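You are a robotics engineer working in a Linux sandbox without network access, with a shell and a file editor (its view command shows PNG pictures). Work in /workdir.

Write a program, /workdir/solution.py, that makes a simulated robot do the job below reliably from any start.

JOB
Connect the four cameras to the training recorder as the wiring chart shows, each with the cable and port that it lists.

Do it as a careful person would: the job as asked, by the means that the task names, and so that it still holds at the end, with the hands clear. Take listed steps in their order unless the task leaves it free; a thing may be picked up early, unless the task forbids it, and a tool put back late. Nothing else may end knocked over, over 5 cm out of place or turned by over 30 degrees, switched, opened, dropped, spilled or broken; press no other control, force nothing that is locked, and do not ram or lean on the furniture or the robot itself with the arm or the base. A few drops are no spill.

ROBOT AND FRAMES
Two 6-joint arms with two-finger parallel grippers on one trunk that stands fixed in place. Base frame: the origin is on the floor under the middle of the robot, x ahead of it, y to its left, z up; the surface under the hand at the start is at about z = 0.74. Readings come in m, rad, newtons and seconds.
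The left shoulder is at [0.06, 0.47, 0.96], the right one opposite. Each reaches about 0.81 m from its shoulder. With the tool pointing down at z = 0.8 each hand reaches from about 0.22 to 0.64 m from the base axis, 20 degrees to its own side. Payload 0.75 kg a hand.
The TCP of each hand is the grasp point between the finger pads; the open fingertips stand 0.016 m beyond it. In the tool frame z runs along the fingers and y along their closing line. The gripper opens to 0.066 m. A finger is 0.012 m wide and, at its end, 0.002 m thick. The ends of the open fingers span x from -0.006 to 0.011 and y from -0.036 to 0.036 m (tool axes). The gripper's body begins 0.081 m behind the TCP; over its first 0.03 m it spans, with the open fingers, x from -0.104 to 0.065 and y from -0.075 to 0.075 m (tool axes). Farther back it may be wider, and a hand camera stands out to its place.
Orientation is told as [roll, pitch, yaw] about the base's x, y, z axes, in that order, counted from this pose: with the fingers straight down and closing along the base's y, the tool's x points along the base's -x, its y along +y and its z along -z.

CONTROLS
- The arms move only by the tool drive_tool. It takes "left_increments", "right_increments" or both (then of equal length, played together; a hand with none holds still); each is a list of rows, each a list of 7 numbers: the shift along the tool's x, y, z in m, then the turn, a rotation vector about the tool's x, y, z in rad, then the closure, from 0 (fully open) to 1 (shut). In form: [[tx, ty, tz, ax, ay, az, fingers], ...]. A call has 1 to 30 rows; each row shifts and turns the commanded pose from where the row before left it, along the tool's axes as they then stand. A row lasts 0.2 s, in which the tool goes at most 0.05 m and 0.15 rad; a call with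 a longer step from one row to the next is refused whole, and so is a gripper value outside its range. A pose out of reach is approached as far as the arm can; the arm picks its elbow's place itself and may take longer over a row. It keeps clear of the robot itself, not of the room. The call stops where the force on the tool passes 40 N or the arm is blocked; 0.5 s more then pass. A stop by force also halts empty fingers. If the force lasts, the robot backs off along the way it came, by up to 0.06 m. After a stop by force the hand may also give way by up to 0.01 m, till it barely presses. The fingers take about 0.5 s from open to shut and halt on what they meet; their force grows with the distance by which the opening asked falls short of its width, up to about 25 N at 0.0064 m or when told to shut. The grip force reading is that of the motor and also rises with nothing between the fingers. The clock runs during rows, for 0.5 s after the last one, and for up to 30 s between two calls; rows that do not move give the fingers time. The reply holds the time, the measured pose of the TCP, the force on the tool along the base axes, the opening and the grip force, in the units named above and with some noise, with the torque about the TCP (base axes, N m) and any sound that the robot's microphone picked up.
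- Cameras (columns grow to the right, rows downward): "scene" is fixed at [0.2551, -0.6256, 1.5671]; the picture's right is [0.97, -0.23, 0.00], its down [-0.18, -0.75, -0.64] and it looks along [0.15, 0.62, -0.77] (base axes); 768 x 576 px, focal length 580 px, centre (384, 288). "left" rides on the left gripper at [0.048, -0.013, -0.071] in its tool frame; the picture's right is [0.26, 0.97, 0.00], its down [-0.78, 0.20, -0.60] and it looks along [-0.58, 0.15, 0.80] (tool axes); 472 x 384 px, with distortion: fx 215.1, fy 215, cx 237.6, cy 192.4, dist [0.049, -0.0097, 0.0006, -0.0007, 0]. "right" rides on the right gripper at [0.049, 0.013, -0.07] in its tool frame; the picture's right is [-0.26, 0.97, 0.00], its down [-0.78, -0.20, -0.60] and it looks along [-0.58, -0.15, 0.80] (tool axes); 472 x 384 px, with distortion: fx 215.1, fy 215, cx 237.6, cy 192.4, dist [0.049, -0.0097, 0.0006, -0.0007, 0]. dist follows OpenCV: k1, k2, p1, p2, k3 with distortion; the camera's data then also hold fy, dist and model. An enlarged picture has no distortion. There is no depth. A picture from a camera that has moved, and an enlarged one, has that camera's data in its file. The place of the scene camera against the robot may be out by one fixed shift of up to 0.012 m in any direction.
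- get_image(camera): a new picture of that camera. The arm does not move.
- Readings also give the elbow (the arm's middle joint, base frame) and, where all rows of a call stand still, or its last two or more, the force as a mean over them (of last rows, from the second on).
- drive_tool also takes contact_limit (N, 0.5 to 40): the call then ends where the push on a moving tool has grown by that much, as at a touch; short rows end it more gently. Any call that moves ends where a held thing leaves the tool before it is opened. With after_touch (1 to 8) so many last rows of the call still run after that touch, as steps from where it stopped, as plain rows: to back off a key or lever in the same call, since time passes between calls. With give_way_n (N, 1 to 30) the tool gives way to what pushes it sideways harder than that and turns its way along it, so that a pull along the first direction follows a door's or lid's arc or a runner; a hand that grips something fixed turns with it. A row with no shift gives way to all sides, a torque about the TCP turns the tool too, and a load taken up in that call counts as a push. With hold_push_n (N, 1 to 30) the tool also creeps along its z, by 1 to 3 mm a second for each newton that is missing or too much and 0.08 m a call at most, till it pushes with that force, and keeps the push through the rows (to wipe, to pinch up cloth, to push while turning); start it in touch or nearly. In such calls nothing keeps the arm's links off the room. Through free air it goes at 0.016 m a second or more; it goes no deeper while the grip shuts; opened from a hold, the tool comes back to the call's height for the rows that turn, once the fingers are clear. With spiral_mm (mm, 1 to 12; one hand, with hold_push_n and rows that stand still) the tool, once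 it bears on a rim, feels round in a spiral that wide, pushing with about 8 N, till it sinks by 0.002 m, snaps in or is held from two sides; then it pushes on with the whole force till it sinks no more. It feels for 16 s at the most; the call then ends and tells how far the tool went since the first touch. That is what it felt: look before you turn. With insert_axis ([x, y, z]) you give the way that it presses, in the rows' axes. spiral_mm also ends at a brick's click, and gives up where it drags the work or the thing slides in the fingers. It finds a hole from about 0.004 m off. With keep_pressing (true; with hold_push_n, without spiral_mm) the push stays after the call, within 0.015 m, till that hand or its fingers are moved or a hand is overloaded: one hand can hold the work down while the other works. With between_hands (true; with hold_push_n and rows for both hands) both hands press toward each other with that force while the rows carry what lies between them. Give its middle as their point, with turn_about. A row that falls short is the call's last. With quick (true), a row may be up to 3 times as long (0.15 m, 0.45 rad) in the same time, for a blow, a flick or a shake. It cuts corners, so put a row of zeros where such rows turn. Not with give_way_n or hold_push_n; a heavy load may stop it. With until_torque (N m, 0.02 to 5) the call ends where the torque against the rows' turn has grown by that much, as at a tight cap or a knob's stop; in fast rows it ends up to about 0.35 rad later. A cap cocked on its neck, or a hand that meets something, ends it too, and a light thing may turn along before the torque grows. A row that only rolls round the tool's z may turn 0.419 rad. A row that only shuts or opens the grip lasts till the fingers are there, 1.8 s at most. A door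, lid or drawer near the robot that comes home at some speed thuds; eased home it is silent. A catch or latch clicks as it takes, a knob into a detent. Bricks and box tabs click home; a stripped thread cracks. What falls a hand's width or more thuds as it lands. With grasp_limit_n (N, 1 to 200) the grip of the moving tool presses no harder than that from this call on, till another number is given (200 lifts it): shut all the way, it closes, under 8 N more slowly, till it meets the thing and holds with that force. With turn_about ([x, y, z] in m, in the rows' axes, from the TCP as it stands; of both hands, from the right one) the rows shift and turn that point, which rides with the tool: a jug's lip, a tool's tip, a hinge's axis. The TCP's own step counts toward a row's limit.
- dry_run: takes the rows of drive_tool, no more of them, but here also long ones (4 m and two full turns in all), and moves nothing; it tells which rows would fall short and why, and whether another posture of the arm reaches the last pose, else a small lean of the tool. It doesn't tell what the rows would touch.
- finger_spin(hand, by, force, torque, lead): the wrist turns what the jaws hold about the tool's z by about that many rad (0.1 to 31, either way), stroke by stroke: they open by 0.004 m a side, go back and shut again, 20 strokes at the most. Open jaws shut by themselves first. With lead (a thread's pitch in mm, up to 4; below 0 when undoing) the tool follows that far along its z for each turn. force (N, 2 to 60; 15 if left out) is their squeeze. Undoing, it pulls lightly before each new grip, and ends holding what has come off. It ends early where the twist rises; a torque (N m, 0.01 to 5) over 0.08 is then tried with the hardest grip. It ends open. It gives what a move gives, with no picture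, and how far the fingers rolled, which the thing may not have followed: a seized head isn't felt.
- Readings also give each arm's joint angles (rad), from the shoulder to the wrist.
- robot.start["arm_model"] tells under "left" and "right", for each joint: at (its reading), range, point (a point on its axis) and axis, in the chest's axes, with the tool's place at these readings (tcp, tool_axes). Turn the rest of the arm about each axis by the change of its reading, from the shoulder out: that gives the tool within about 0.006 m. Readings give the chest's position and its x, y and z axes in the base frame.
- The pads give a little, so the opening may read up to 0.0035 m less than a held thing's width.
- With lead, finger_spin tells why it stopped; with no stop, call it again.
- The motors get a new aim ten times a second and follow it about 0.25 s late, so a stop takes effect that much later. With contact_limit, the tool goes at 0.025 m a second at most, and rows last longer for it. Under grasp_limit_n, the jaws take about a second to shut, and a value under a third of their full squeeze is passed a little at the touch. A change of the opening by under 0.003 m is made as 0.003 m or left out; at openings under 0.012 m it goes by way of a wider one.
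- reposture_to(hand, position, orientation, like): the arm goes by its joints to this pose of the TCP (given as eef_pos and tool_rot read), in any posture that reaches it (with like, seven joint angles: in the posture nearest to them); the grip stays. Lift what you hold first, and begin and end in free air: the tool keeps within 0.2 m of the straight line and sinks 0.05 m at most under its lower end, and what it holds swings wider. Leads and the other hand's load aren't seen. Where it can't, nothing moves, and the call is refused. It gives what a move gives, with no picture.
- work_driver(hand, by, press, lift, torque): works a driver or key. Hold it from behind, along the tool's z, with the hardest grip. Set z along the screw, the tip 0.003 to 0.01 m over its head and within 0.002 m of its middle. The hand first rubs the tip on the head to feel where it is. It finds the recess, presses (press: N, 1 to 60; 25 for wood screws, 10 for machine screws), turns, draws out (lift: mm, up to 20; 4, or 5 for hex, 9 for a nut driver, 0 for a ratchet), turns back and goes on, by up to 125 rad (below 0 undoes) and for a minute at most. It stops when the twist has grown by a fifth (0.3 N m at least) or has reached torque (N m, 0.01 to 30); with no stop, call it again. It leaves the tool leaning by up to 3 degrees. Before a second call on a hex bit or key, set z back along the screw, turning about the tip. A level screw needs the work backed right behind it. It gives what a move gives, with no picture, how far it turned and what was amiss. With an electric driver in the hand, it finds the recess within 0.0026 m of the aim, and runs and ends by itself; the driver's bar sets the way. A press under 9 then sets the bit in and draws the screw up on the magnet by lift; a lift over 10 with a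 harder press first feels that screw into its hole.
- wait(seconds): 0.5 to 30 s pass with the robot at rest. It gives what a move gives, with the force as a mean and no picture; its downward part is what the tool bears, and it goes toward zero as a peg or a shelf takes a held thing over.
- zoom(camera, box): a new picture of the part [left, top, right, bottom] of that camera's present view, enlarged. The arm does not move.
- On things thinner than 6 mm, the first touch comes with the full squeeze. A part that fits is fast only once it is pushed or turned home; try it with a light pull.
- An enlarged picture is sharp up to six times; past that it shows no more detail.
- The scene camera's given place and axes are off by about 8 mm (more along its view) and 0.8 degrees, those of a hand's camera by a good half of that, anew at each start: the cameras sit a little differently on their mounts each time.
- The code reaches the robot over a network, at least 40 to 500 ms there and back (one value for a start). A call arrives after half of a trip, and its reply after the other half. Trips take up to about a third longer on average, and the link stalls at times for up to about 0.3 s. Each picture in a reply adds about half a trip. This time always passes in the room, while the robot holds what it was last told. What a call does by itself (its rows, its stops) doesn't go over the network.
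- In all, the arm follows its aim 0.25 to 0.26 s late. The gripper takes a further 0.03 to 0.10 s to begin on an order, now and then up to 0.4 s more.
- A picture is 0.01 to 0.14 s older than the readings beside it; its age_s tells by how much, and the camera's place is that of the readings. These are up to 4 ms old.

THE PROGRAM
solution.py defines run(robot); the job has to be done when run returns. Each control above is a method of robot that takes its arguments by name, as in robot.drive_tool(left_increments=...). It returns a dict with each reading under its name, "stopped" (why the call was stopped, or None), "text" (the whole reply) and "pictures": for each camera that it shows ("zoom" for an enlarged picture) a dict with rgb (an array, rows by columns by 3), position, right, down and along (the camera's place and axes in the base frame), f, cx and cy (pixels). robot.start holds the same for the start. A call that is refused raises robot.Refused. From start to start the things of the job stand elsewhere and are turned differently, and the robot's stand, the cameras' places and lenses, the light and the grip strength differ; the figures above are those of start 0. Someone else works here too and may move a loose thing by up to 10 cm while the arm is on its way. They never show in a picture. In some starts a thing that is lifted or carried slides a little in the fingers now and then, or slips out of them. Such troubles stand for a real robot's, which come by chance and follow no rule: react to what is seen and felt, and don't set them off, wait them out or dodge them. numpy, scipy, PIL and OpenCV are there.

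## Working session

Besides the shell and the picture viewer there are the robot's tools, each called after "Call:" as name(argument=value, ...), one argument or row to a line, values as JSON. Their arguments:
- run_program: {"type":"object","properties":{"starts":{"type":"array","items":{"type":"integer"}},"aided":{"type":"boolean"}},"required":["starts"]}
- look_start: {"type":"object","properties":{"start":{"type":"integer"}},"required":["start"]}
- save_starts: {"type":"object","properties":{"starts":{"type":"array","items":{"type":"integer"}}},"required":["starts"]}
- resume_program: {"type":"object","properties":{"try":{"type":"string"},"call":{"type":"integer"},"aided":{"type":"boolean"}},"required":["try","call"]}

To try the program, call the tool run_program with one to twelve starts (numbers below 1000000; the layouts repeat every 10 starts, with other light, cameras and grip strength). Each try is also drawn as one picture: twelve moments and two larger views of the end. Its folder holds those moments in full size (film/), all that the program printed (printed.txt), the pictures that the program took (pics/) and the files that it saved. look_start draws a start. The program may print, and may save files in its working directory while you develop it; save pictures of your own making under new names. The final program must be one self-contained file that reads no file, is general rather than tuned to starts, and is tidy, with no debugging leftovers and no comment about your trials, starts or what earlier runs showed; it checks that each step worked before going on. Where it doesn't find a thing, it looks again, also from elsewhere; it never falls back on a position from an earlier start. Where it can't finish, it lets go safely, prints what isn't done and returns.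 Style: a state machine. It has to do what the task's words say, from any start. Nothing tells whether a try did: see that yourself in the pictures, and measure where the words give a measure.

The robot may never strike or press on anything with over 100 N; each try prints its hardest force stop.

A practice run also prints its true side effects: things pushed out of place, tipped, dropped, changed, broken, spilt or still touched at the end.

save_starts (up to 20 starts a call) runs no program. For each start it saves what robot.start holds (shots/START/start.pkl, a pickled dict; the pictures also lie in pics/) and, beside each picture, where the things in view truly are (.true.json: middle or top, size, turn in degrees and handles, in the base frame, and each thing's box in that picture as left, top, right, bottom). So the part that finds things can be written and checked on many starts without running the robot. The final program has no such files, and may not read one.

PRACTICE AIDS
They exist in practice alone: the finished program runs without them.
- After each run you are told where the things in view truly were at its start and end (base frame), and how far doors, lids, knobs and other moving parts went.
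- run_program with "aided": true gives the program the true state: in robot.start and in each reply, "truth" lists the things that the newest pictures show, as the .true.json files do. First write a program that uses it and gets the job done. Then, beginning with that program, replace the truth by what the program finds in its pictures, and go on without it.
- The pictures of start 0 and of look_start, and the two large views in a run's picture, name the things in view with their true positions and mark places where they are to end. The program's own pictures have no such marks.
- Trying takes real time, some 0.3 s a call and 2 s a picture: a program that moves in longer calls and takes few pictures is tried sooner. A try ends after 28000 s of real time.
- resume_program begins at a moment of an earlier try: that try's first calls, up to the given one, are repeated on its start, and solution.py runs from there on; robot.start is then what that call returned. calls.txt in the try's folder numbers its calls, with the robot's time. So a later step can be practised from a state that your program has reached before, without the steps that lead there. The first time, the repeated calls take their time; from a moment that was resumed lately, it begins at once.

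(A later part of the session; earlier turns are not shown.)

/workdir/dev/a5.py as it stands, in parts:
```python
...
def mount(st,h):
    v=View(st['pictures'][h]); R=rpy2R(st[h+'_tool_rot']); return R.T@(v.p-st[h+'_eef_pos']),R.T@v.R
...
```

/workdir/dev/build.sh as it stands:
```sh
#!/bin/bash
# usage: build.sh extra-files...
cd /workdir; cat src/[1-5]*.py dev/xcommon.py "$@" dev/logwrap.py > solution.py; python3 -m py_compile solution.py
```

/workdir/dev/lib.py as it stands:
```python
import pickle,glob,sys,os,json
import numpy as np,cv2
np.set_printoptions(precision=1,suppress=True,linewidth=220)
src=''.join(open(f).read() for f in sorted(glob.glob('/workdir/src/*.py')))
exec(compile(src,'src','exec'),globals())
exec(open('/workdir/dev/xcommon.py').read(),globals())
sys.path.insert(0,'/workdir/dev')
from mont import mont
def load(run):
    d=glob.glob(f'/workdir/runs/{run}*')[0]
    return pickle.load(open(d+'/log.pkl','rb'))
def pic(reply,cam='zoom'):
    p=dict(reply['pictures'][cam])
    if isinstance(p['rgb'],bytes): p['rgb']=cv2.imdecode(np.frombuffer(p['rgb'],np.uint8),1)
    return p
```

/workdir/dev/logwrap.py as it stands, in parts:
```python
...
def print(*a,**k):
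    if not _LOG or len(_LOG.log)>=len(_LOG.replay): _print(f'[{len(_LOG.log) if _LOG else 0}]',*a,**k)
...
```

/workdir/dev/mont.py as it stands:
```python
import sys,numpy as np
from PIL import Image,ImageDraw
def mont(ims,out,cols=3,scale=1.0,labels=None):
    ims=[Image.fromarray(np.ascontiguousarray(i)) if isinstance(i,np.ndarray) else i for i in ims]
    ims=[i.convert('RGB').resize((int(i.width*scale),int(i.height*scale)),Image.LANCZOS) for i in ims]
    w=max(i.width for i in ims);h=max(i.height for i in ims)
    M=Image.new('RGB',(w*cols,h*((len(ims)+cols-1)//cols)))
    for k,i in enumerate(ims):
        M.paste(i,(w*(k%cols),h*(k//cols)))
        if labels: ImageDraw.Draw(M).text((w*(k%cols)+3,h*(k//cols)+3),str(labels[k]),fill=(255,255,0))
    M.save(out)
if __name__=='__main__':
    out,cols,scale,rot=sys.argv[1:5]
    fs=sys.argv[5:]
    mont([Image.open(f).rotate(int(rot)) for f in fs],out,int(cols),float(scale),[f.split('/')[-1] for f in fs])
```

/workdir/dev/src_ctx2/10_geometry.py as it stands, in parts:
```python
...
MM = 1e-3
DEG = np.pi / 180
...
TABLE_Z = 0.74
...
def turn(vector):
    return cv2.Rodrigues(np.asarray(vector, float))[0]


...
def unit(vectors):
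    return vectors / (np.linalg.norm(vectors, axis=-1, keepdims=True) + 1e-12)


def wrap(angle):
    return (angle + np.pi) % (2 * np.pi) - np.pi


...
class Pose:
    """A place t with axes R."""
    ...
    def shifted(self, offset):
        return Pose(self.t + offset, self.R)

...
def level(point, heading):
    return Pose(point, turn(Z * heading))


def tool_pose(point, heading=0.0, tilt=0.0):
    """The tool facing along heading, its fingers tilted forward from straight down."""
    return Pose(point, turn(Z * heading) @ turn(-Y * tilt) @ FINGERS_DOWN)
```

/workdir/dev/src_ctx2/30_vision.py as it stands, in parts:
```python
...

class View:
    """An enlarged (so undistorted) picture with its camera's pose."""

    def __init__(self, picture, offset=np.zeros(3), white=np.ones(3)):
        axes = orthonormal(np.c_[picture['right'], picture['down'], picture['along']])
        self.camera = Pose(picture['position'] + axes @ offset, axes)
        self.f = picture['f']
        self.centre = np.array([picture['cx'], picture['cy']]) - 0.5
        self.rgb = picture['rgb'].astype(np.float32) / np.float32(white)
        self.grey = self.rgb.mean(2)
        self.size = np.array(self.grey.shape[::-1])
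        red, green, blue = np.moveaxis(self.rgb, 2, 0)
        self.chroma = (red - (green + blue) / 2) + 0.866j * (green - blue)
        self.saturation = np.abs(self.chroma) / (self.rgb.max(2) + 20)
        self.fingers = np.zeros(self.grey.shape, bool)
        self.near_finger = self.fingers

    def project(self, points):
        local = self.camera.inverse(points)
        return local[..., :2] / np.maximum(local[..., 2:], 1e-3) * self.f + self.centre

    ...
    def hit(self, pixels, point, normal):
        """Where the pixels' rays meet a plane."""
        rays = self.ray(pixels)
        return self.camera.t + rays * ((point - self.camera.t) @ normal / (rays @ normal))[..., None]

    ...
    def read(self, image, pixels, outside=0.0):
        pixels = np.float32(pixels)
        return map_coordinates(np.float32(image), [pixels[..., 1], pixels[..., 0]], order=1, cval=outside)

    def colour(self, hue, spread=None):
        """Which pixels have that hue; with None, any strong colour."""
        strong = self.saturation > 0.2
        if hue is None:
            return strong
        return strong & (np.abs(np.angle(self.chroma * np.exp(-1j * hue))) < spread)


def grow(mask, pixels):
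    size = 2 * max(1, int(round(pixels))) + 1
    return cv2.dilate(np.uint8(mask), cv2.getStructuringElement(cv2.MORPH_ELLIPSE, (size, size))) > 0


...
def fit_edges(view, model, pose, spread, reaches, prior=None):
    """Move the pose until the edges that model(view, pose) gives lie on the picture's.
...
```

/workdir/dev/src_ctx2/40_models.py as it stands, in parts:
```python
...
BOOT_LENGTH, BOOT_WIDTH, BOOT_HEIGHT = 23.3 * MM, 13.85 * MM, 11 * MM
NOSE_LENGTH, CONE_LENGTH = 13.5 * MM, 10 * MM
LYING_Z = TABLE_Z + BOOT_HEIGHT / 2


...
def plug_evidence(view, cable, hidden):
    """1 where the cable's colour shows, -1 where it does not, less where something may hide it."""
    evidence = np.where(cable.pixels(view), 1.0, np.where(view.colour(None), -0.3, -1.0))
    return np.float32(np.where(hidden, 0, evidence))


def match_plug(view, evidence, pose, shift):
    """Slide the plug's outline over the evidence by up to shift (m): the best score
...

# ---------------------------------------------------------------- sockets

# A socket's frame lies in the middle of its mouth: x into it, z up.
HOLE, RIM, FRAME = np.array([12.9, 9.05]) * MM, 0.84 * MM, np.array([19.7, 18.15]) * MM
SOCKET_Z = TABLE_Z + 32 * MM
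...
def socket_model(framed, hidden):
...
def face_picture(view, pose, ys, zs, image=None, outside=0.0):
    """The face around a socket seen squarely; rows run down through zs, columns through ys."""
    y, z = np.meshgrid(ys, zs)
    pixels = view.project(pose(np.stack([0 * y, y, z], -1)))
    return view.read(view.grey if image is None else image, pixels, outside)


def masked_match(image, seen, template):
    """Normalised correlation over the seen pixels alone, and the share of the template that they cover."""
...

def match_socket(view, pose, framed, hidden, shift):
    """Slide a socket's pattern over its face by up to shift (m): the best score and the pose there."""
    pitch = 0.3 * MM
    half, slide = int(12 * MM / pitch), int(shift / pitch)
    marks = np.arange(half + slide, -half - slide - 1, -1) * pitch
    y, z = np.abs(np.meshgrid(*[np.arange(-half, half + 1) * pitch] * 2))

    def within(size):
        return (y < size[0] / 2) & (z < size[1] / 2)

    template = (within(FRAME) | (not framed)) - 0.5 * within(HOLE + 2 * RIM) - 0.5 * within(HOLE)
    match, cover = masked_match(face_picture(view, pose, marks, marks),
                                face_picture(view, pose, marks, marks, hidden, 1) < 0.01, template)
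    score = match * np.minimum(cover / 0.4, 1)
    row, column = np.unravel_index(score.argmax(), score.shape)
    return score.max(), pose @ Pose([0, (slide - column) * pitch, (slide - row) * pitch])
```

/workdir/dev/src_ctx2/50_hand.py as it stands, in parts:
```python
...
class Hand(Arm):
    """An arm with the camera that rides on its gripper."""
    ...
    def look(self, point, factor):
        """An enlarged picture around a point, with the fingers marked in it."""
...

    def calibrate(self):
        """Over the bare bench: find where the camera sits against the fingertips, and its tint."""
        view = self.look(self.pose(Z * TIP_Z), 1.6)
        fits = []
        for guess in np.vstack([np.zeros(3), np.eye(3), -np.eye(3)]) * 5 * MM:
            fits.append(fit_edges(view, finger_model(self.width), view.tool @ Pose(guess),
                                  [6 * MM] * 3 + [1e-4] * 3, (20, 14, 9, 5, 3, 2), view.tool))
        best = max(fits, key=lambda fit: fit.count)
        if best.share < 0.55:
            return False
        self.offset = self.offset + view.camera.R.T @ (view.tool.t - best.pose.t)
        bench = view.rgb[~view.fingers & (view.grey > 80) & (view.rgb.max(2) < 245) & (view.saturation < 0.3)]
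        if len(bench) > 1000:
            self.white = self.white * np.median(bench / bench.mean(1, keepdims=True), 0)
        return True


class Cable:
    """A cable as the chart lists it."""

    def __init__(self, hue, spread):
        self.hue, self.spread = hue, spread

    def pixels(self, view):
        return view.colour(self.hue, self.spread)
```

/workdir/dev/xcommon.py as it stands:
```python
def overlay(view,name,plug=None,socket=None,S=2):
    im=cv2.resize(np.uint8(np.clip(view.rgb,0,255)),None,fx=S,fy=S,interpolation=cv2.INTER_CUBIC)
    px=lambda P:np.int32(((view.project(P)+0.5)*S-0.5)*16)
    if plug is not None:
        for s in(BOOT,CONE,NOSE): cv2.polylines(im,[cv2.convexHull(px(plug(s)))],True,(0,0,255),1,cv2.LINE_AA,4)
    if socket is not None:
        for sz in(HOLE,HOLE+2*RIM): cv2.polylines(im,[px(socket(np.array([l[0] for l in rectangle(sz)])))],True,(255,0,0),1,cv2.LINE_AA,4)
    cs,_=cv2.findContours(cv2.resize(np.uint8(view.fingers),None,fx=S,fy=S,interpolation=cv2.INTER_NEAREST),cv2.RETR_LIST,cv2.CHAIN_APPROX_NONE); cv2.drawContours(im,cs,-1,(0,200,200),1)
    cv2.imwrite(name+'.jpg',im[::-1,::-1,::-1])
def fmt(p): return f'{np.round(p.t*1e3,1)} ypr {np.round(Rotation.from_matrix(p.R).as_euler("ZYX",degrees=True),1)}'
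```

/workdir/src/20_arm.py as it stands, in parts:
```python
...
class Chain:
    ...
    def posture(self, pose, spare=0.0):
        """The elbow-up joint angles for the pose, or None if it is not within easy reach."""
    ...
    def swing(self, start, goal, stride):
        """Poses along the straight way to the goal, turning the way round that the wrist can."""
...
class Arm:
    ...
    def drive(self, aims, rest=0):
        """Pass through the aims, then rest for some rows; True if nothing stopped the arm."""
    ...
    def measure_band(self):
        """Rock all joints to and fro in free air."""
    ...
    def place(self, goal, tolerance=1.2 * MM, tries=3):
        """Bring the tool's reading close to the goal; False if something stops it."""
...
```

View /tmp/m.jpg

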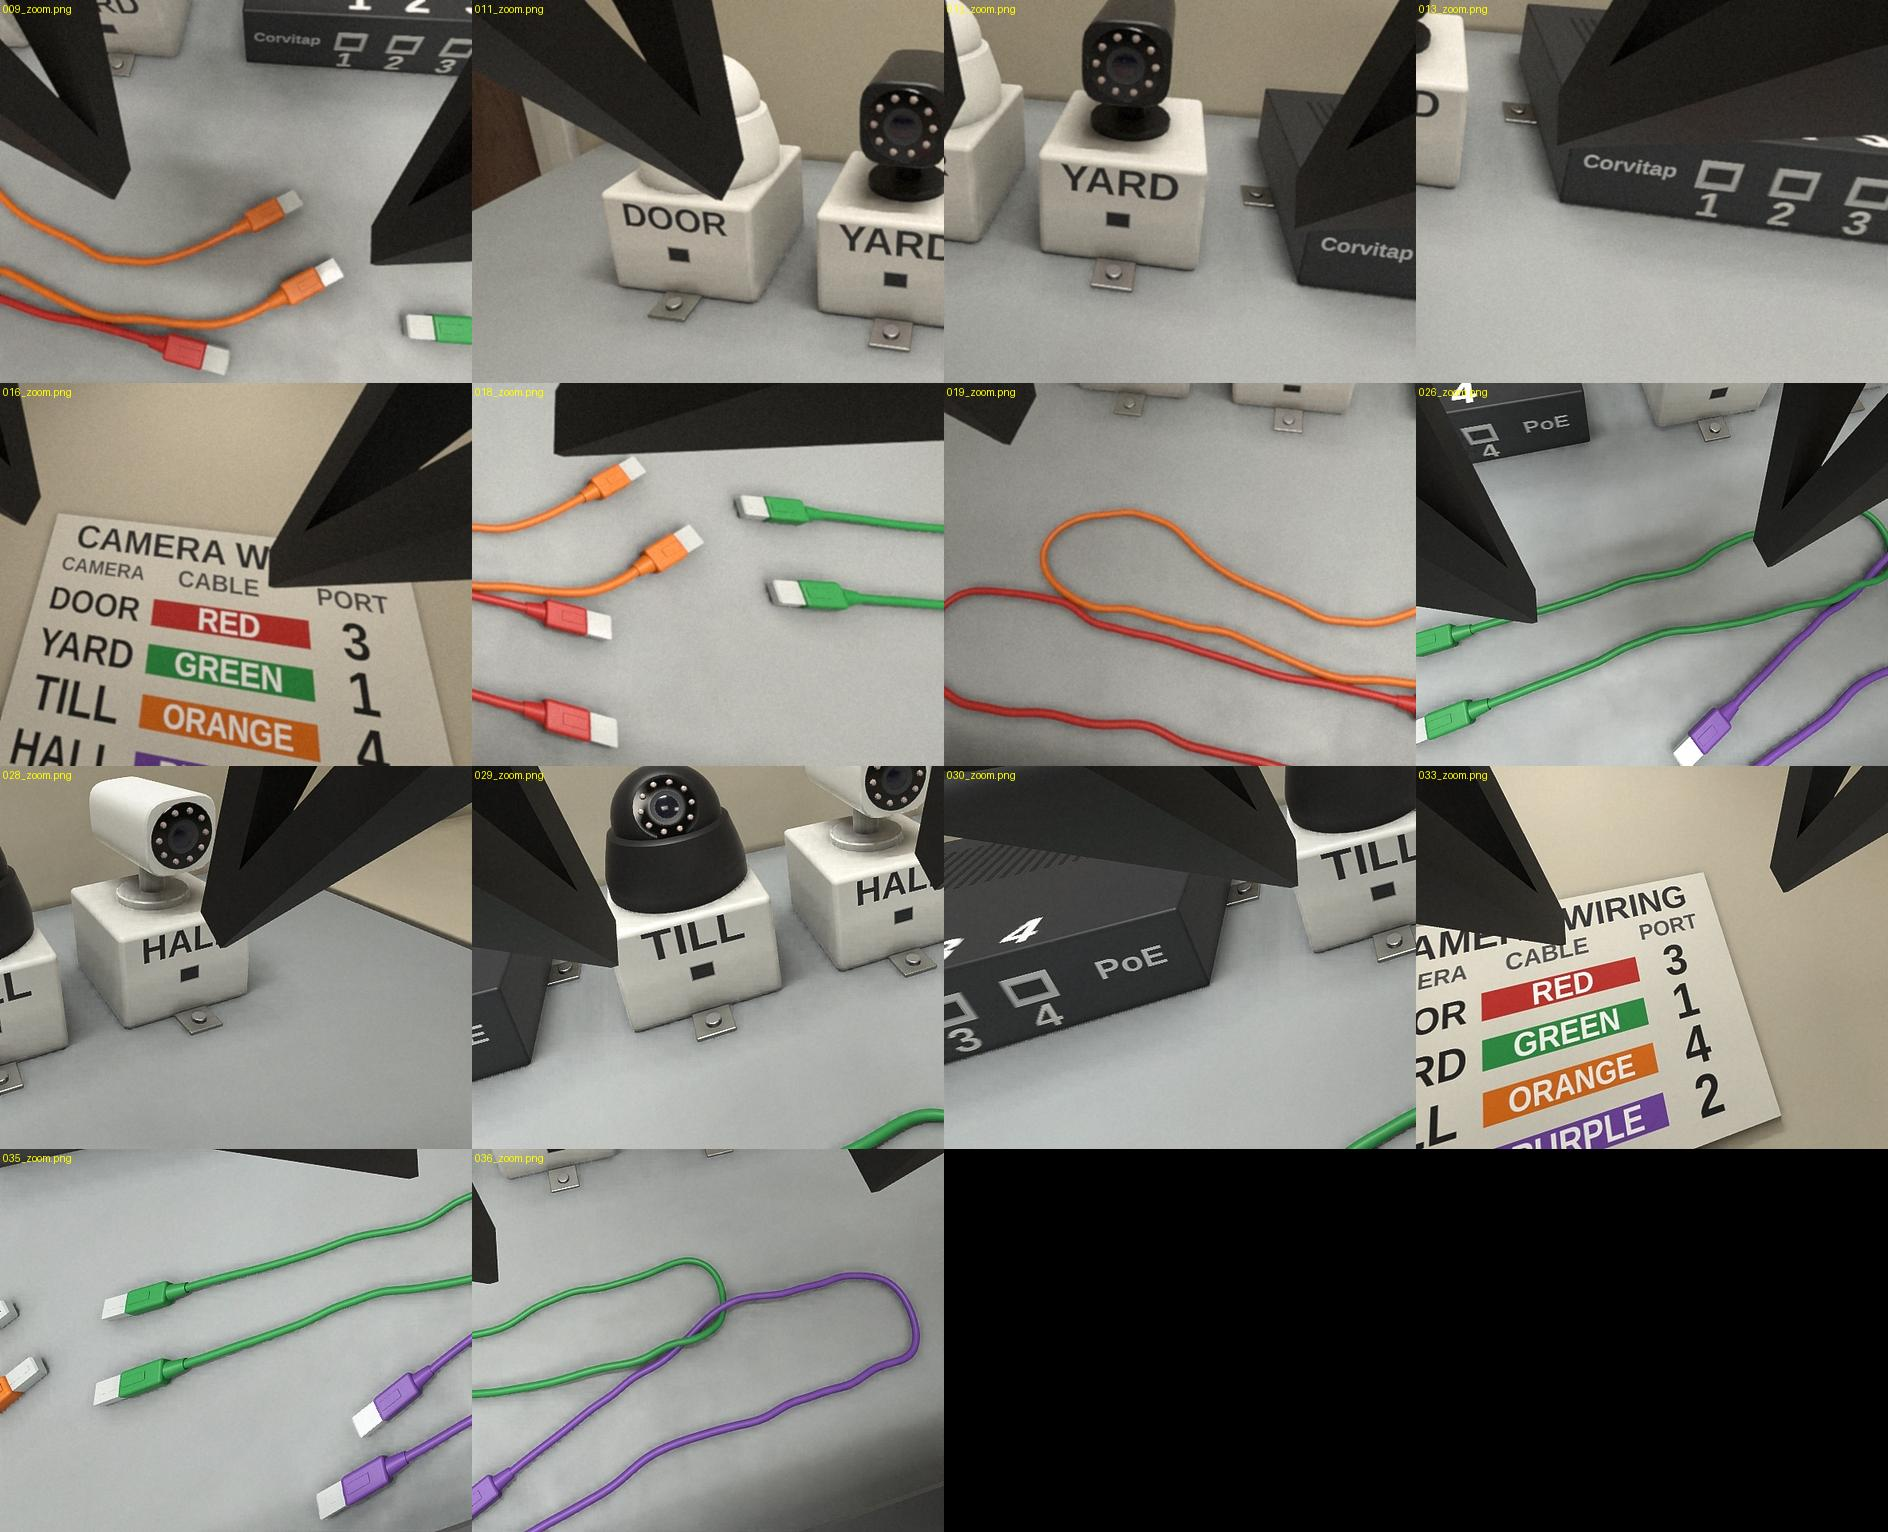

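```bash
cd /workdir; python3 - <<'E'
s=open('src/40_models.py').read()
i=s.index('def match_socket')
s=s[:i]+'''def match_sockets(view, pose, framed, hidden, reach, pitch=0.3 * MM):
    """Slide a socket's pattern over the face by up to reach (sideways, up and down):
    the places where it matches as (score, pose), the best first."""
    half = int(12 * MM / pitch)
    ys, zs = (np.arange(half + int(r / pitch), -half - int(r / pitch) - 1, -1) * pitch for r in reach)
    y, z = np.abs(np.meshgrid(*[np.arange(-half, half + 1) * pitch] * 2))

    def within(size):
        return (y < size[0] / 2) & (z < size[1] / 2)

    template = (within(FRAME) | (not framed)) - 0.5 * within(HOLE + 2 * RIM) - 0.5 * within(HOLE)
    match, cover = masked_match(face_picture(view, pose, ys, zs),
                                face_picture(view, pose, ys, zs, hidden, 1) < 0.01, template)
    score = np.float32(match * np.minimum(cover / 0.4, 1))
    peaks = np.argwhere((score > 0.55) & (score >= cv2.dilate(score, np.ones((half, half)))))
    places = [(score[r, c], pose @ Pose([0, ys[c + half], zs[r + half]])) for r, c in peaks]
    return sorted(places, key=lambda place: -place[0])


# ---------------------------------------------------------------- writing

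def lettering(ink, rows, columns):
    """The letters whose middles lie within those rows and columns of an ink picture,
    cut out and brought to a standard size; None if there are none or they are cut off."""
    zone = ink[slice(*rows), slice(*columns)]
    ground, peak = np.nanpercentile(np.nan_to_num(zone, nan=np.nanmin(ink, initial=0)), [40, 98])
    if peak - ground < 25:
        return None
    ink = np.clip(np.nan_to_num((ink - ground) / (peak - ground), nan=1), 0, 1)
    _, labels, boxes, middles = cv2.connectedComponentsWithStats(np.uint8(ink > 0.5))
    height = rows[1] - rows[0]
    chosen = [k for k in range(1, len(boxes)) if boxes[k, 3] > 0.4 * height
              and rows[0] < middles[k, 1] < rows[1] and columns[0] < middles[k, 0] < columns[1]]
    if not chosen:
        return None
    letters = np.isin(labels, chosen)
    x, y, w, h = cv2.boundingRect(np.uint8(letters))
    if h > 1.5 * height or x == 0 or y == 0 or x + w == ink.shape[1] or y + h == ink.shape[0]:
        return None
    cut = cv2.resize((ink * grow(letters, 1))[y:y + h, x:x + w], (64, 24), interpolation=cv2.INTER_AREA)
    cut = cv2.GaussianBlur(cut, (0, 0), 1.2).ravel()
    return unit(cut - cut.mean())


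def socket_mark(view, pose, framed):
    """The number under a recorder's port, or the name over a camera's."""
    ys, zs = np.arange(120, -120, -1) * 0.4 * MM, (np.arange(40, -40, -1) * 0.4 + (-20 if framed else 25)) * MM
    face = face_picture(view, pose, ys, zs, np.where(view.fingers, np.nan, view.grey), np.nan)
    if framed:
        return lettering(face[14:], (6, 46), (95, 145))
    return lettering(255 - face, (15, 65), (15, 225))


def chart_rows(view):
    """The chart's rows as (camera's name, cable's hue, port's number), found by their coloured bars."""
    wall, marks = Pose(view.camera.t + X * 0.4), np.arange(420, -420, -1) * MM
    channels = [face_picture(view, wall, marks, marks, np.where(view.fingers, np.nan, view.rgb[..., k]), np.nan)
                for k in range(3)]
    rgb = np.dstack(channels)
    colour = np.nan_to_num(np.ptp(rgb / np.nanmedian(rgb / rgb.mean(2, keepdims=True), (0, 1)), axis=2))
    strong = np.uint8(colour > 0.3 * (np.nan_to_num(rgb.max(2)) + 20))
    rows = []
    for outline in cv2.findContours(cv2.morphologyEx(strong, cv2.MORPH_CLOSE, np.ones((3, 5))),
                                    cv2.RETR_LIST, cv2.CHAIN_APPROX_SIMPLE)[0]:
        middle, (length, height), angle = cv2.minAreaRect(outline)
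        if length < height:
            length, height, angle = height, length, angle - 90
        if length < 80 or not 3.5 < length / height < 10 or cv2.contourArea(outline) < 0.75 * length * height:
            continue
        slant = wrap(2 * angle * DEG) / 2
        axes = turn(Z * slant)[:2, :2] * [length / 160, height / 28]
        strip = cv2.warpAffine(rgb, np.c_[axes, middle - axes @ [220, 32]], (440, 64),
                               flags=cv2.INTER_LINEAR | cv2.WARP_INVERSE_MAP, borderValue=(np.nan,) * 3)
        paper = np.nanpercentile(strip[:, 305:330], 75, axis=(0, 1))
        ink = 255 - 255 * strip.max(2) / paper.max()
        name, number = lettering(ink[:, :138], (16, 48), (25, 135)), lettering(ink[:, 302:], (14, 50), (10, 90))
        if name is not None and number is not None:
            rows.append((name, np.angle(np.nanmean(chroma(strip[20:44, 145:295] / paper))), number))
    return rows
'''
s=s.replace('''# ---------------------------------------------------------------- sockets
''','''def best_heading(view, evidence, middle, headings, shift):
    """The score and pose of the lying plug that best matches around a boot's middle."""
    score, pose = max((match_plug(view, evidence, level(middle, heading) @ Pose(X * BOOT_LENGTH / 2), shift)
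                       for heading in headings), key=lambda match: match[0])
    return score, Pose(view.hit(view.project(pose.t), middle, Z), pose.R)


def find_plugs(view, cable):
    """The lying plugs of a cable, as (score, pose)."""
    evidence = plug_evidence(view, cable, view.fingers)
    coloured = cv2.morphologyEx(np.uint8(evidence > 0), cv2.MORPH_CLOSE, np.ones((3, 3)))
    thickness = cv2.distanceTransform(coloured, cv2.DIST_L2, 5)
    peaks = np.argwhere((thickness > 2.5) & (thickness >= cv2.dilate(thickness, np.ones((7, 7)))))
    tried, plugs = [], []
    for row, column in sorted(peaks, key=lambda peak: -thickness[tuple(peak)]):
        middle = view.hit([column, row], Z * LYING_Z, Z)
        if not 4.5 * MM < thickness[row, column] / view.scale(middle) < 13 * MM or len(tried) > 9:
            continue
        if all(np.linalg.norm(middle - other) > 13 * MM for other in tried):
            tried.append(middle)
            _, pose = best_heading(view, evidence, middle, np.arange(0, 360, 20) * DEG, 7 * MM)
            score, pose = best_heading(view, evidence, pose(BOOT_MIDDLE),
                                       pose.heading + np.arange(-12, 13, 4) * DEG, 3 * MM)
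            if score > 0.55:
                plugs.append((score, pose))
    plugs.sort(key=lambda plug: -plug[0])
    return [(score, pose) for k, (score, pose) in enumerate(plugs)
            if all(np.linalg.norm(pose(BOOT_MIDDLE) - other(BOOT_MIDDLE)) > 12 * MM for _, other in plugs[:k])]


# ---------------------------------------------------------------- sockets
''')
s=s.replace("LYING_Z = TABLE_Z + BOOT_HEIGHT / 2\n","BOOT_MIDDLE, NOSE_TIP = -X * BOOT_LENGTH / 2, X * NOSE_LENGTH\nLYING_Z = TABLE_Z + BOOT_HEIGHT / 2\n")
open('src/40_models.py','w').write(s)
s=open('src/30_vision.py').read()
s=s.replace('''class View:''','''def chroma(rgb):
    """Colour as a complex number whose angle is the hue."""
    red, green, blue = np.moveaxis(rgb, -1, 0)
    return (red - (green + blue) / 2) + 0.866j * (green - blue)


class View:''')
s=s.replace('''        red, green, blue = np.moveaxis(self.rgb, 2, 0)
        self.chroma = (red - (green + blue) / 2) + 0.866j * (green - blue)
''','''        self.chroma = chroma(self.rgb)
''')
s=s.replace('''        self.fingers = np.zeros(self.grey.shape, bool)
''','''        self.coloured = self.saturation > 0.2
        self.fingers = np.zeros(self.grey.shape, bool)
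''')
i=s.index('\n    def colour(self');j=s.index('\n\ndef grow')
s=s[:i]+s[j:]
open('src/30_vision.py','w').write(s)
s=open('src/40_models.py').read()
s=s.replace("view.colour(None)","view.coloured")
open('src/40_models.py','w').write(s)
s=open('src/50_hand.py').read()
s=s[:s.index('class Cable')]
s=s.replace('''    def calibrate(self):''','''    def vantage(self, point, distance, slope, heading=0.0):
        """The tool's pose from which the camera sees a point just clear of the fingertips,
        along a line that rises by slope from straight down."""
        tool = tool_pose(np.zeros(3), heading, slope - 13 * DEG)
        return tool.shifted(point - tool_pose(point, heading, slope).R[:, 2] * distance - tool(self.mount.t))

    def calibrate(self):''')
s+='''# ---------------------------------------------------------------- the things of the job

class Socket:
    """A socket that the chart names. Each hand keeps its own measure of where it is."""

    def __init__(self, name, mark, framed, cable):
        self.name, self.mark, self.framed, self.cable = name, mark, framed, cable
        self.poses, self.filled = {}, False

    def pose_for(self, hand):
        return self.poses.get(hand.side) or next(iter(self.poses.values()))

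    def boxes(self, hand):
        """The device around the socket."""
        pose = level(self.pose_for(hand).t, self.pose_for(hand).heading)
        if self.framed:
            return [(pose, [0, -0.076, -1], [0.2, 0.076, 0.025])]
        return [(pose, [0, -0.049, -1], [0.12, 0.049, 0.039]), (pose, [-0.008, -0.036, 0.06], [0.14, 0.036, 0.118]),
                (pose, [0.002, -0.04, 0], [0.12, 0.04, 0.09])]


class Cable:
    """A row of the chart: a cable, known by its hue, and its two sockets."""

    def __init__(self, number, row, hues):
        name, self.hue, port = row
        gaps = wrap(np.array(hues) - self.hue) / 2
        self.hues = (gaps[gaps < -1e-6].max(initial=-35 * DEG), gaps[gaps > 1e-6].min(initial=35 * DEG))
        self.sockets = [Socket(f'the camera of chart row {number}', name, False, self),
                        Socket(f'the recorder port of chart row {number}', port, True, self)]

    def pixels(self, view):
        offset = np.angle(view.chroma * np.exp(-1j * self.hue))
        return view.coloured & (offset > self.hues[0]) & (offset < self.hues[1])


def identify_sockets(view, sockets, faces, reach):
    """Those of the sockets that show near the given faces, each known by its mark: {socket: pose}."""
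    found = {}
    for framed in {socket.framed for socket in sockets}:
        places = [place for face in faces for place in match_sockets(view, face, framed, view.fingers, reach, 0.6 * MM)]
        tried = []
        for score, pose in sorted(places, key=lambda place: -place[0]):
            pixel, scale = view.project(pose.t), view.scale(pose.t)
            if score < 0.7 or any(np.linalg.norm(pixel - other) < 8 * MM * scale for other in tried):
                continue
            tried.append(pixel)
            fit = fit_edges(view, socket_model(framed, view.fingers), pose, [0.03] * 3 + [0.04] * 3, (5, 4, 3, 2, 2))
            mark = socket_mark(view, fit.pose, framed) if fit.share > 0.6 else None
            if mark is None:
                continue
            kin = sorted((s for s in sockets if s.framed == framed), key=lambda s: -(s.mark @ mark))
            if kin[0].mark @ mark > max(0.6, kin[1].mark @ mark + 0.15):
                found.setdefault(kin[0], fit.pose)
    return found
'''
open('src/50_hand.py','w').write(s)
E
cat > dev/e16.py <<'E'
def run(robot):
    rd=dict(robot.start); L,R=Hand(robot,'left',rd),Hand(robot,'right',rd)
    def go(h,p):
        if h.chain.posture(p) is None: print('no posture',fmt(p)); return
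        h.drive(h.chain.swing(h.aim,p,0.035),rest=2)
    park=lambda h:tool_pose([.24,.26*h.sign,1.08],0,3*DEG)
    go(R,park(R))
    cables=None; out=[]
    for h in (L,R):
        s=h.sign
        go(h,tool_pose([.33,.12*s,.9],0,-10*DEG))
        h.measure_band()
        print('cal',h.calibrate(),h.offset*1e3,h.white,'band',h.band*1e3)
        P=np.array([.7,-.03,.98]); go(h,h.vantage(P,.46,85*DEG,-10*DEG*s))
        v=h.look(P,1.5); out.append(('chart',h.side,v)); rows=chart_rows(v); print('chart',np.array([r[1] for r in rows])/DEG)
        if len(rows)==4 and not cables: cables=[Cable(k,r,[q[1] for q in rows]) for k,r in enumerate(rows)]
        socks=[x for c in cables for x in c.sockets]; seen={}
        for y in (.04,.3):
            P=np.array([.49,y*s,.78]); go(h,h.vantage(P,.34,57*DEG))
            for dy in (-.08,.08):
                v=h.look(P+Y*dy,2.4); out.append(('far',h.side,v))
                f=identify_sockets(v,socks,[Pose([x,y*s+dy,SOCKET_Z]) for x in (.44,.49,.54)],(.16,.04)); seen.update(f)
                print('far',[(socks.index(k),fmt(p)) for k,p in f.items()])
        for k,p in seen.items():
            g=h.vantage(p.t,.15,50*DEG)
            if h.chain.posture(g) is None: continue
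            go(h,g); v=h.look(p.t+Z*(-.008 if k.framed else .012),2.6); out.append(('near',h.side,v))
            f=identify_sockets(v,socks,[level(p.t,0)],(.05,.035))
            print('near',socks.index(k),fmt(f[k]) if k in f else None)
        go(h,park(h))
        for y in (.0,.3):
            v=h.look(np.array([.32,y*s,.74]),2.4); out.append(('over',h.side,v))
            for c in cables:
                for sc,p in find_plugs(v,c): print('plug',round(c.hue/DEG),round(sc,2),np.round(p(-X*.01)[:2],3),round(p.heading/DEG))
E
dev/build.sh dev/e16.py
```

```text
(no output)
```

Call:
run_program(
  starts=[1],
)

```text
start 1: the program crashed; ended at 15 s after 8 calls; force stops 0; side effects: none; picture: runs/018_start1/film.png
truly, at the start (base frame, m): red network cable middle [0.252, 0.33, 0.743]; red plug middle [0.213, 0.15, 0.745], turned 175.0 degrees; red plug middle [0.26, 0.146, 0.745], turned 175.0 degrees; green network cable middle [0.324, -0.177, 0.744]; green plug middle [0.292, 0.003, 0.745], turned 5.0 degrees; green plug middle [0.34, 0.008, 0.745], turned 2.0 degrees; orange network cable middle [0.307, 0.268, 0.743]; orange plug middle [0.305, 0.084, 0.745], turned -146.0 degrees; orange plug middle [0.345, 0.11, 0.745], turned -146.0 degrees; purple network cable middle [0.266, -0.307, 0.744]; purple plug middle [0.208, -0.122, 0.745], turned 12.0 degrees; purple plug middle [0.242, -0.141, 0.745], turned 23.0 degrees
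truly, at the end (base frame, m): red network cable middle [0.252, 0.33, 0.743]; red plug middle [0.213, 0.15, 0.745], turned 175.0 degrees; red plug middle [0.26, 0.146, 0.745], turned 175.0 degrees; green network cable middle [0.324, -0.177, 0.744]; green plug middle [0.292, 0.003, 0.745], turned 5.0 degrees; green plug middle [0.34, 0.008, 0.745], turned 2.0 degrees; orange network cable middle [0.307, 0.268, 0.743]; orange plug middle [0.305, 0.084, 0.745], turned -146.0 degrees; orange plug middle [0.345, 0.11, 0.745], turned -146.0 degrees; purple network cable middle [0.266, -0.307, 0.744]; purple plug middle [0.208, -0.122, 0.745], turned 12.0 degrees; purple plug middle [0.242, -0.141, 0.745], turned 23.0 degrees
[6] cal True [1.797 1.323 7.727] [1.02  1.012 0.968] band [ 4.672 38.114 10.158  8.378  7.103  2.967]
[8] chart [-100.678   20.901]
Traceback (most recent call last):
  File "solution.py", line 914, in run
    try: _run(r)
         ~~~~^^^
  File "solution.py", line 857, in run
    socks=[x for c in cables for x in c.sockets]; seen={}
                      ^^^^^^
TypeError: 'NoneType' object is not iterable
```

```bash
cd /workdir; cat runs/018_start1/printed.txt | cut -c1-330; python3 dev/mont.py /tmp/m.jpg 6 .66 180 runs/018_start1/pics/*zoom.png
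```

```text
[6] cal True [1.797 1.323 7.727] [1.02  1.012 0.968] band [ 4.672 38.114 10.158  8.378  7.103  2.967]
[8] chart [-100.678   20.901]
Traceback (most recent call last):
  File "solution.py", line 914, in run
    try: _run(r)
         ~~~~^^^
  File "solution.py", line 857, in run
    socks=[x for c in cables for x in c.sockets]; seen={}
                      ^^^^^^
TypeError: 'NoneType' object is not iterable
```

View /tmp/m.jpg

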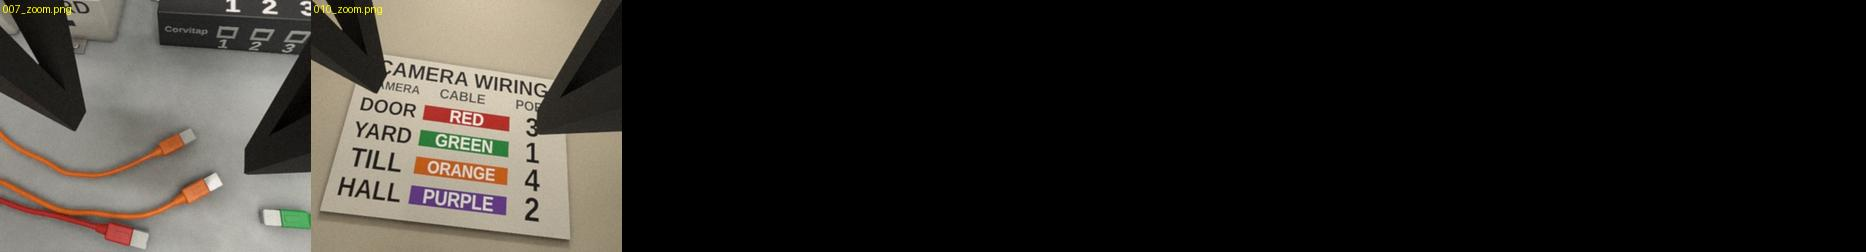

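```bash
cd /workdir; cat >> dev/lib.py <<'E'
def views(run):
    """(index, side, View with fingers/tool) for each zoom of a run; calibrations are redone."""
    start,log=load(run); rd=dict(start)
    class Rb:
        def zoom(s,camera,box): return {'pictures':{'zoom':pic(s.e[3])}}
    rb=Rb(); rb.start=start; H={s:Hand(rb,s,rd) for s in('left','right')}; done=set(); out=[]
    for i,e in enumerate(log):
        if e[1]: continue
        if e[0]=='zoom' and e[2]['camera']!='scene':
            rb.e=e; h=H[e[2]['camera']]
            if h.side not in done:
                if h.calibrate(): done.add(h.side)
            out.append((i+1,h.side,(lambda h=h,e=e,r=dict(rd),o=h.offset,w=h.white:_look(rb,h,e,r,o,w))))
        elif e[0]!='dry_run': rd.update(e[3])
    return out,H
def _look(rb,h,e,r,o,w):
    rb.e=e; h.readings=r; h.offset,h.white=o,w
    return h.look(np.array([.4,0,.75]),2)
E
python3 - <<'E'
exec(open('/workdir/dev/lib.py').read())
V,H=views('018'); v=V[-1][2]()
wall, marks = Pose(v.camera.t + X * 0.4), np.arange(420, -420, -1) * MM
rgb=np.dstack([face_picture(v, wall, marks, marks, np.where(v.fingers, np.nan, v.rgb[..., k]), np.nan) for k in range(3)])
colour = np.nan_to_num(np.ptp(rgb / np.nanmedian(rgb / rgb.mean(2, keepdims=True), (0, 1)), axis=2))
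sat=colour/(np.nan_to_num(rgb.max(2)) + 20)
mont([np.uint8(np.nan_to_num(rgb))[200:660,100:740],np.uint8(np.clip(sat*400,0,255))[200:660,100:740],np.uint8(sat>.3)[200:660,100:740]*255],'/tmp/m.jpg',3)
E
```

```text
(no output)
```

View /tmp/m.jpg

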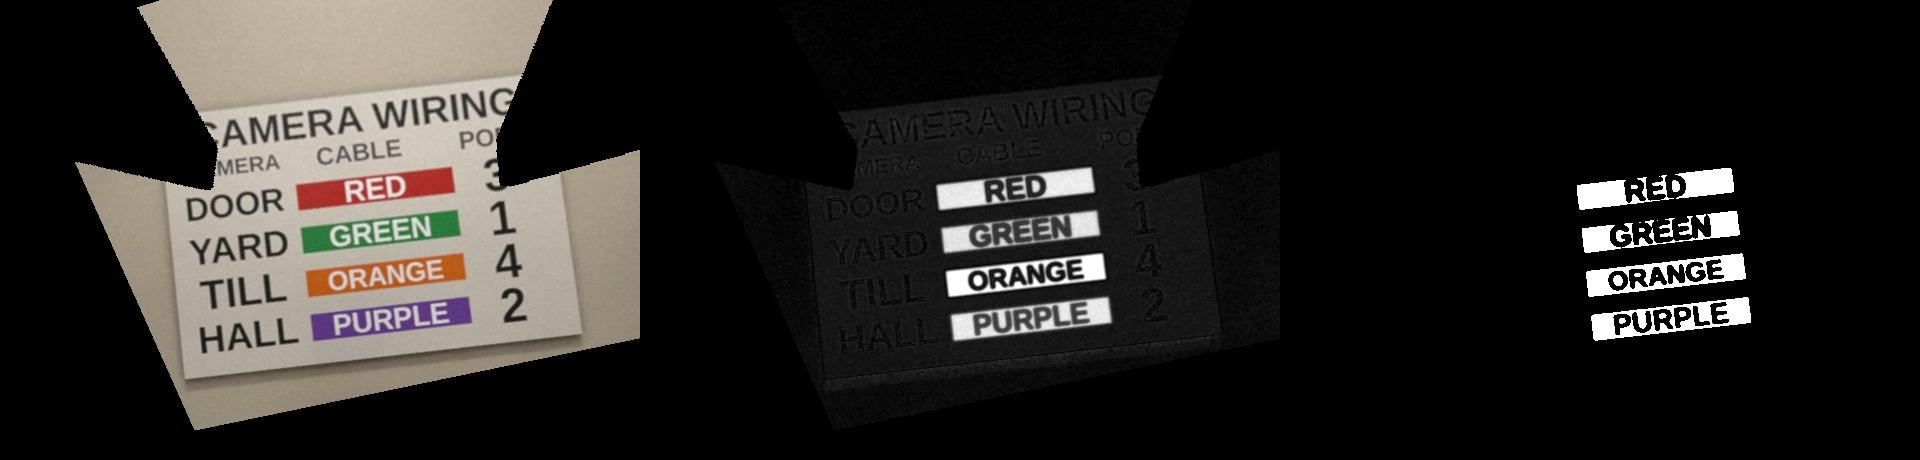

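```bash
cd /workdir; python3 - <<'E'
s=open('src/40_models.py').read()
s=s.replace("colour > 0.3 *","colour > 0.25 *").replace("np.ones((3, 5))),","np.ones((1, 21))),").replace("cv2.contourArea(outline) < 0.75 * length * height","cv2.contourArea(outline) < 0.65 * length * height")
open('src/40_models.py','w').write(s)
s=open('dev/e16.py').read()
s=s.replace("P=np.array([.7,-.03,.98]); go(h,h.vantage(P,.46,85*DEG,-10*DEG*s))","P=np.array([.7,-.03,.98]); go(h,h.vantage(P+Z*.04,.46,85*DEG,-10*DEG*s))")
open('dev/e16.py','w').write(s)
E
dev/build.sh dev/e16.py
```

```text
(no output)
```

Call:
run_program(
  starts=[1],
)

```text
start 1: the program crashed; ended at 15 s after 8 calls; force stops 0; side effects: none; picture: runs/019_start1/film.png
truly, at the start (base frame, m): red network cable middle [0.252, 0.33, 0.743]; red plug middle [0.213, 0.15, 0.745], turned 175.0 degrees; red plug middle [0.26, 0.146, 0.745], turned 175.0 degrees; green network cable middle [0.324, -0.177, 0.744]; green plug middle [0.292, 0.003, 0.745], turned 5.0 degrees; green plug middle [0.34, 0.008, 0.745], turned 2.0 degrees; orange network cable middle [0.307, 0.268, 0.743]; orange plug middle [0.305, 0.084, 0.745], turned -146.0 degrees; orange plug middle [0.345, 0.11, 0.745], turned -146.0 degrees; purple network cable middle [0.266, -0.307, 0.744]; purple plug middle [0.208, -0.122, 0.745], turned 12.0 degrees; purple plug middle [0.242, -0.141, 0.745], turned 23.0 degrees
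truly, at the end (base frame, m): red network cable middle [0.252, 0.33, 0.743]; red plug middle [0.213, 0.15, 0.745], turned 175.0 degrees; red plug middle [0.26, 0.146, 0.745], turned 175.0 degrees; green network cable middle [0.324, -0.177, 0.744]; green plug middle [0.292, 0.003, 0.745], turned 5.0 degrees; green plug middle [0.34, 0.008, 0.745], turned 2.0 degrees; orange network cable middle [0.307, 0.268, 0.743]; orange plug middle [0.305, 0.084, 0.745], turned -146.0 degrees; orange plug middle [0.345, 0.11, 0.745], turned -146.0 degrees; purple network cable middle [0.266, -0.307, 0.744]; purple plug middle [0.208, -0.122, 0.745], turned 12.0 degrees; purple plug middle [0.242, -0.141, 0.745], turned 23.0 degrees
[6] cal True [1.797 1.321 7.728] [1.02  1.012 0.968] band [ 2.304 41.353 15.766 11.234 13.271  2.   ]
[8] chart [-100.243   21.236  141.877]
Traceback (most recent call last):
  File "solution.py", line 914, in run
    try: _run(r)
         ~~~~^^^
  File "solution.py", line 857, in run
    socks=[x for c in cables for x in c.sockets]; seen={}
                      ^^^^^^
TypeError: 'NoneType' object is not iterable
```

```bash
cd /workdir; cat runs/019_start1/printed.txt | cut -c1-250; python3 dev/mont.py /tmp/m.jpg 7 .6 180 runs/019_start1/pics/*zoom.png
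```

```text
[6] cal True [1.797 1.321 7.728] [1.02  1.012 0.968] band [ 2.304 41.353 15.766 11.234 13.271  2.   ]
[8] chart [-100.243   21.236  141.877]
Traceback (most recent call last):
  File "solution.py", line 914, in run
    try: _run(r)
         ~~~~^^^
  File "solution.py", line 857, in run
    socks=[x for c in cables for x in c.sockets]; seen={}
                      ^^^^^^
TypeError: 'NoneType' object is not iterable
```

View /tmp/m.jpg

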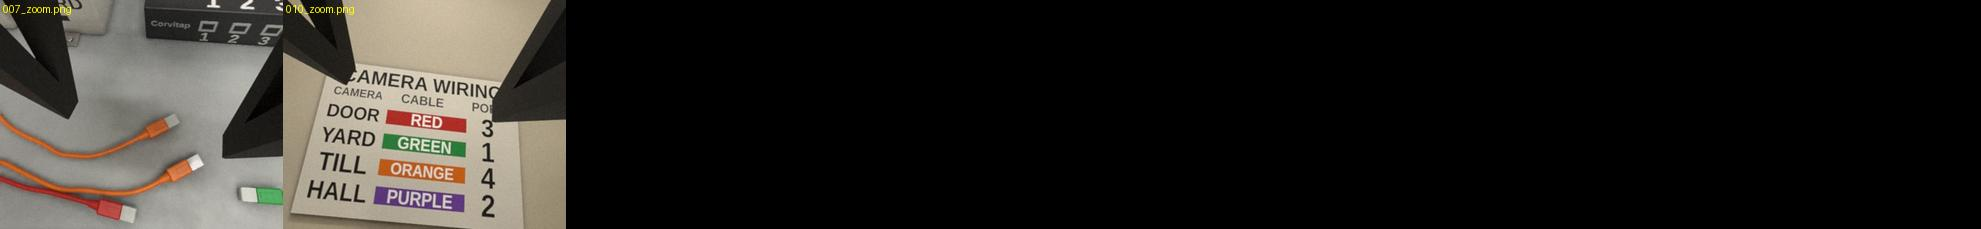

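```bash
cd /workdir; python3 - <<'E'
s=open('dev/e16.py').read()
a=s.index("        P=np.array([.7,-.03,.98])");b=s.index("        socks=")
s=s[:a]+'''        got=[]
        for dz in (.08,0,.16):
            P=np.array([.7,-.03,.96+dz]); go(h,h.vantage(P,.48,88*DEG,-10*DEG*s))
            v=h.look(P-Z*.04,1.5); rows=chart_rows(v); print('chart',np.array([r[1] for r in rows])/DEG)
            got+=[r for r in rows if all(abs(wrap(r[1]-q[1]))>10*DEG for q in got)]
            if len(got)==4: break
        if len(got)==4 and not cables: cables=[Cable(k,r,[q[1] for q in got]) for k,r in enumerate(got)]
'''+s[b:]
open('dev/e16.py','w').write(s)
E
dev/build.sh dev/e16.py
```

```text
(no output)
```

Call:
run_program(
  starts=[1],
)

```text
start 1: the program ran to its end; ended at 75 s after 51 calls; force stops 0; side effects: none; picture: runs/020_start1/film.png
truly, at the start (base frame, m): red network cable middle [0.252, 0.33, 0.743]; red plug middle [0.213, 0.15, 0.745], turned 175.0 degrees; red plug middle [0.26, 0.146, 0.745], turned 175.0 degrees; green network cable middle [0.324, -0.177, 0.744]; green plug middle [0.292, 0.003, 0.745], turned 5.0 degrees; green plug middle [0.34, 0.008, 0.745], turned 2.0 degrees; orange network cable middle [0.307, 0.268, 0.743]; orange plug middle [0.305, 0.084, 0.745], turned -146.0 degrees; orange plug middle [0.345, 0.11, 0.745], turned -146.0 degrees; purple network cable middle [0.266, -0.307, 0.744]; purple plug middle [0.208, -0.122, 0.745], turned 12.0 degrees; purple plug middle [0.242, -0.141, 0.745], turned 23.0 degrees
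truly, at the end (base frame, m): red network cable middle [0.252, 0.33, 0.743]; red plug middle [0.213, 0.15, 0.745], turned 175.0 degrees; red plug middle [0.26, 0.146, 0.745], turned 175.0 degrees; green network cable middle [0.324, -0.177, 0.744]; green plug middle [0.292, 0.003, 0.745], turned 5.0 degrees; green plug middle [0.34, 0.008, 0.745], turned 2.0 degrees; orange network cable middle [0.307, 0.268, 0.743]; orange plug middle [0.305, 0.084, 0.745], turned -146.0 degrees; orange plug middle [0.345, 0.11, 0.745], turned -146.0 degrees; purple network cable middle [0.266, -0.307, 0.744]; purple plug middle [0.208, -0.122, 0.745], turned 12.0 degrees; purple plug middle [0.242, -0.141, 0.745], turned 23.0 degrees
[6] cal True [1.797 1.323 7.727] [1.02  1.012 0.968] band [ 4.672 38.114 10.158  8.378  7.103  2.967]
[8] chart [ 21.278 141.876  -1.016]
[10] chart [-100.76    20.526  141.905]
[12] far [(3, '[451.8  44.5 771. ] ypr [ 1.9 -0.2 -4.3]'), (7, '[454.2   9.2 774.6] ypr [ 2.1  0.1 -4.6]'), (5, '[456.8 -26.3 777.9] ypr [ 2.2  0.2 -4.8]')]
[13] far [(3, '[451.8  44.5 771.1] ypr [ 1.9 -0.3 -4.2]'), (7, '[454.7   9.1 774.2] ypr [ 2.1  0.1 -4.4]')]
[15] far []
[16] far []
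[18] near 3 [457.3  51.1 773.1] ypr [ 3.6 -0.5 -6. ]
[20] near 7 [458.3  14.6 773.6] ypr [ 3.5 -0.6 -5.9]
[22] near 5 [459.2 -21.7 774. ] ypr [ 3.7 -0.8 -5.8]
[24] plug 21 0.9 [0.374 0.1  ] -48
[24] plug 21 0.89 [0.336 0.068] -48
[24] plug 142 0.93 [ 0.381 -0.007] 100
[24] plug 142 0.92 [ 0.334 -0.017] 100
[24] plug -1 0.94 [0.234 0.126] -88
[24] plug -1 0.93 [0.282 0.128] -88
[30] cal True [-0.319 -1.808 -2.609] [0.995 1.014 0.991] band [ 4.465 41.327 19.843  2.    11.213  2.586]
[32] chart [ 23.097 141.435  -0.49 ]
[34] chart [-99.52   22.713 141.025  -0.306]
[36] far [(0, '[ 489.7 -202.3  772.4] ypr [ 0.3 -0.2 -0.1]'), (1, '[465.2 -12.5 783.4] ypr [ 1.1 -1.6 -0.5]')]
[37] far [(1, '[465.1 -12.5 783.5] ypr [ 1.1 -1.7 -0.5]'), (3, '[454.6  94.5 787.4] ypr [ 2.3 -2.6  0. ]'), (5, '[462.1  23.6 784.4] ypr [ 1.4 -1.9 -0.4]'), (7, '[456.9  58.7 786.9] ypr [ 1.8 -2.5 -0.1]')]
[39] far [(6, '[ 480.1 -332.3  777.7] ypr [ 0.4 -0.3 -0.6]')]
[40] far [(0, '[ 459.4 -196.5  784.8] ypr [ 0.6 -1.4 -0.4]')]
[42] near 0 [ 462.1 -204.4  775.6] ypr [ 2.4 -1.2 -1.1]
[44] near 1 [462.6 -25.4 778.5] ypr [ 2.7 -3.3 -0.3]
[46] near 5 [462.7   9.7 779.6] ypr [ 2.4 -3.5 -0.3]
[48] near 7 None
[50] plug 21 0.64 [0.324 0.089] -52
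[50] plug 142 0.95 [0.362 0.016] 92
[50] plug 142 0.93 [0.313 0.008] 96
[50] plug -101 0.92 [ 0.229 -0.121] 104
[50] plug -101 0.89 [ 0.264 -0.139] 116
[51] plug -101 0.8 [ 0.264 -0.139] 116
```

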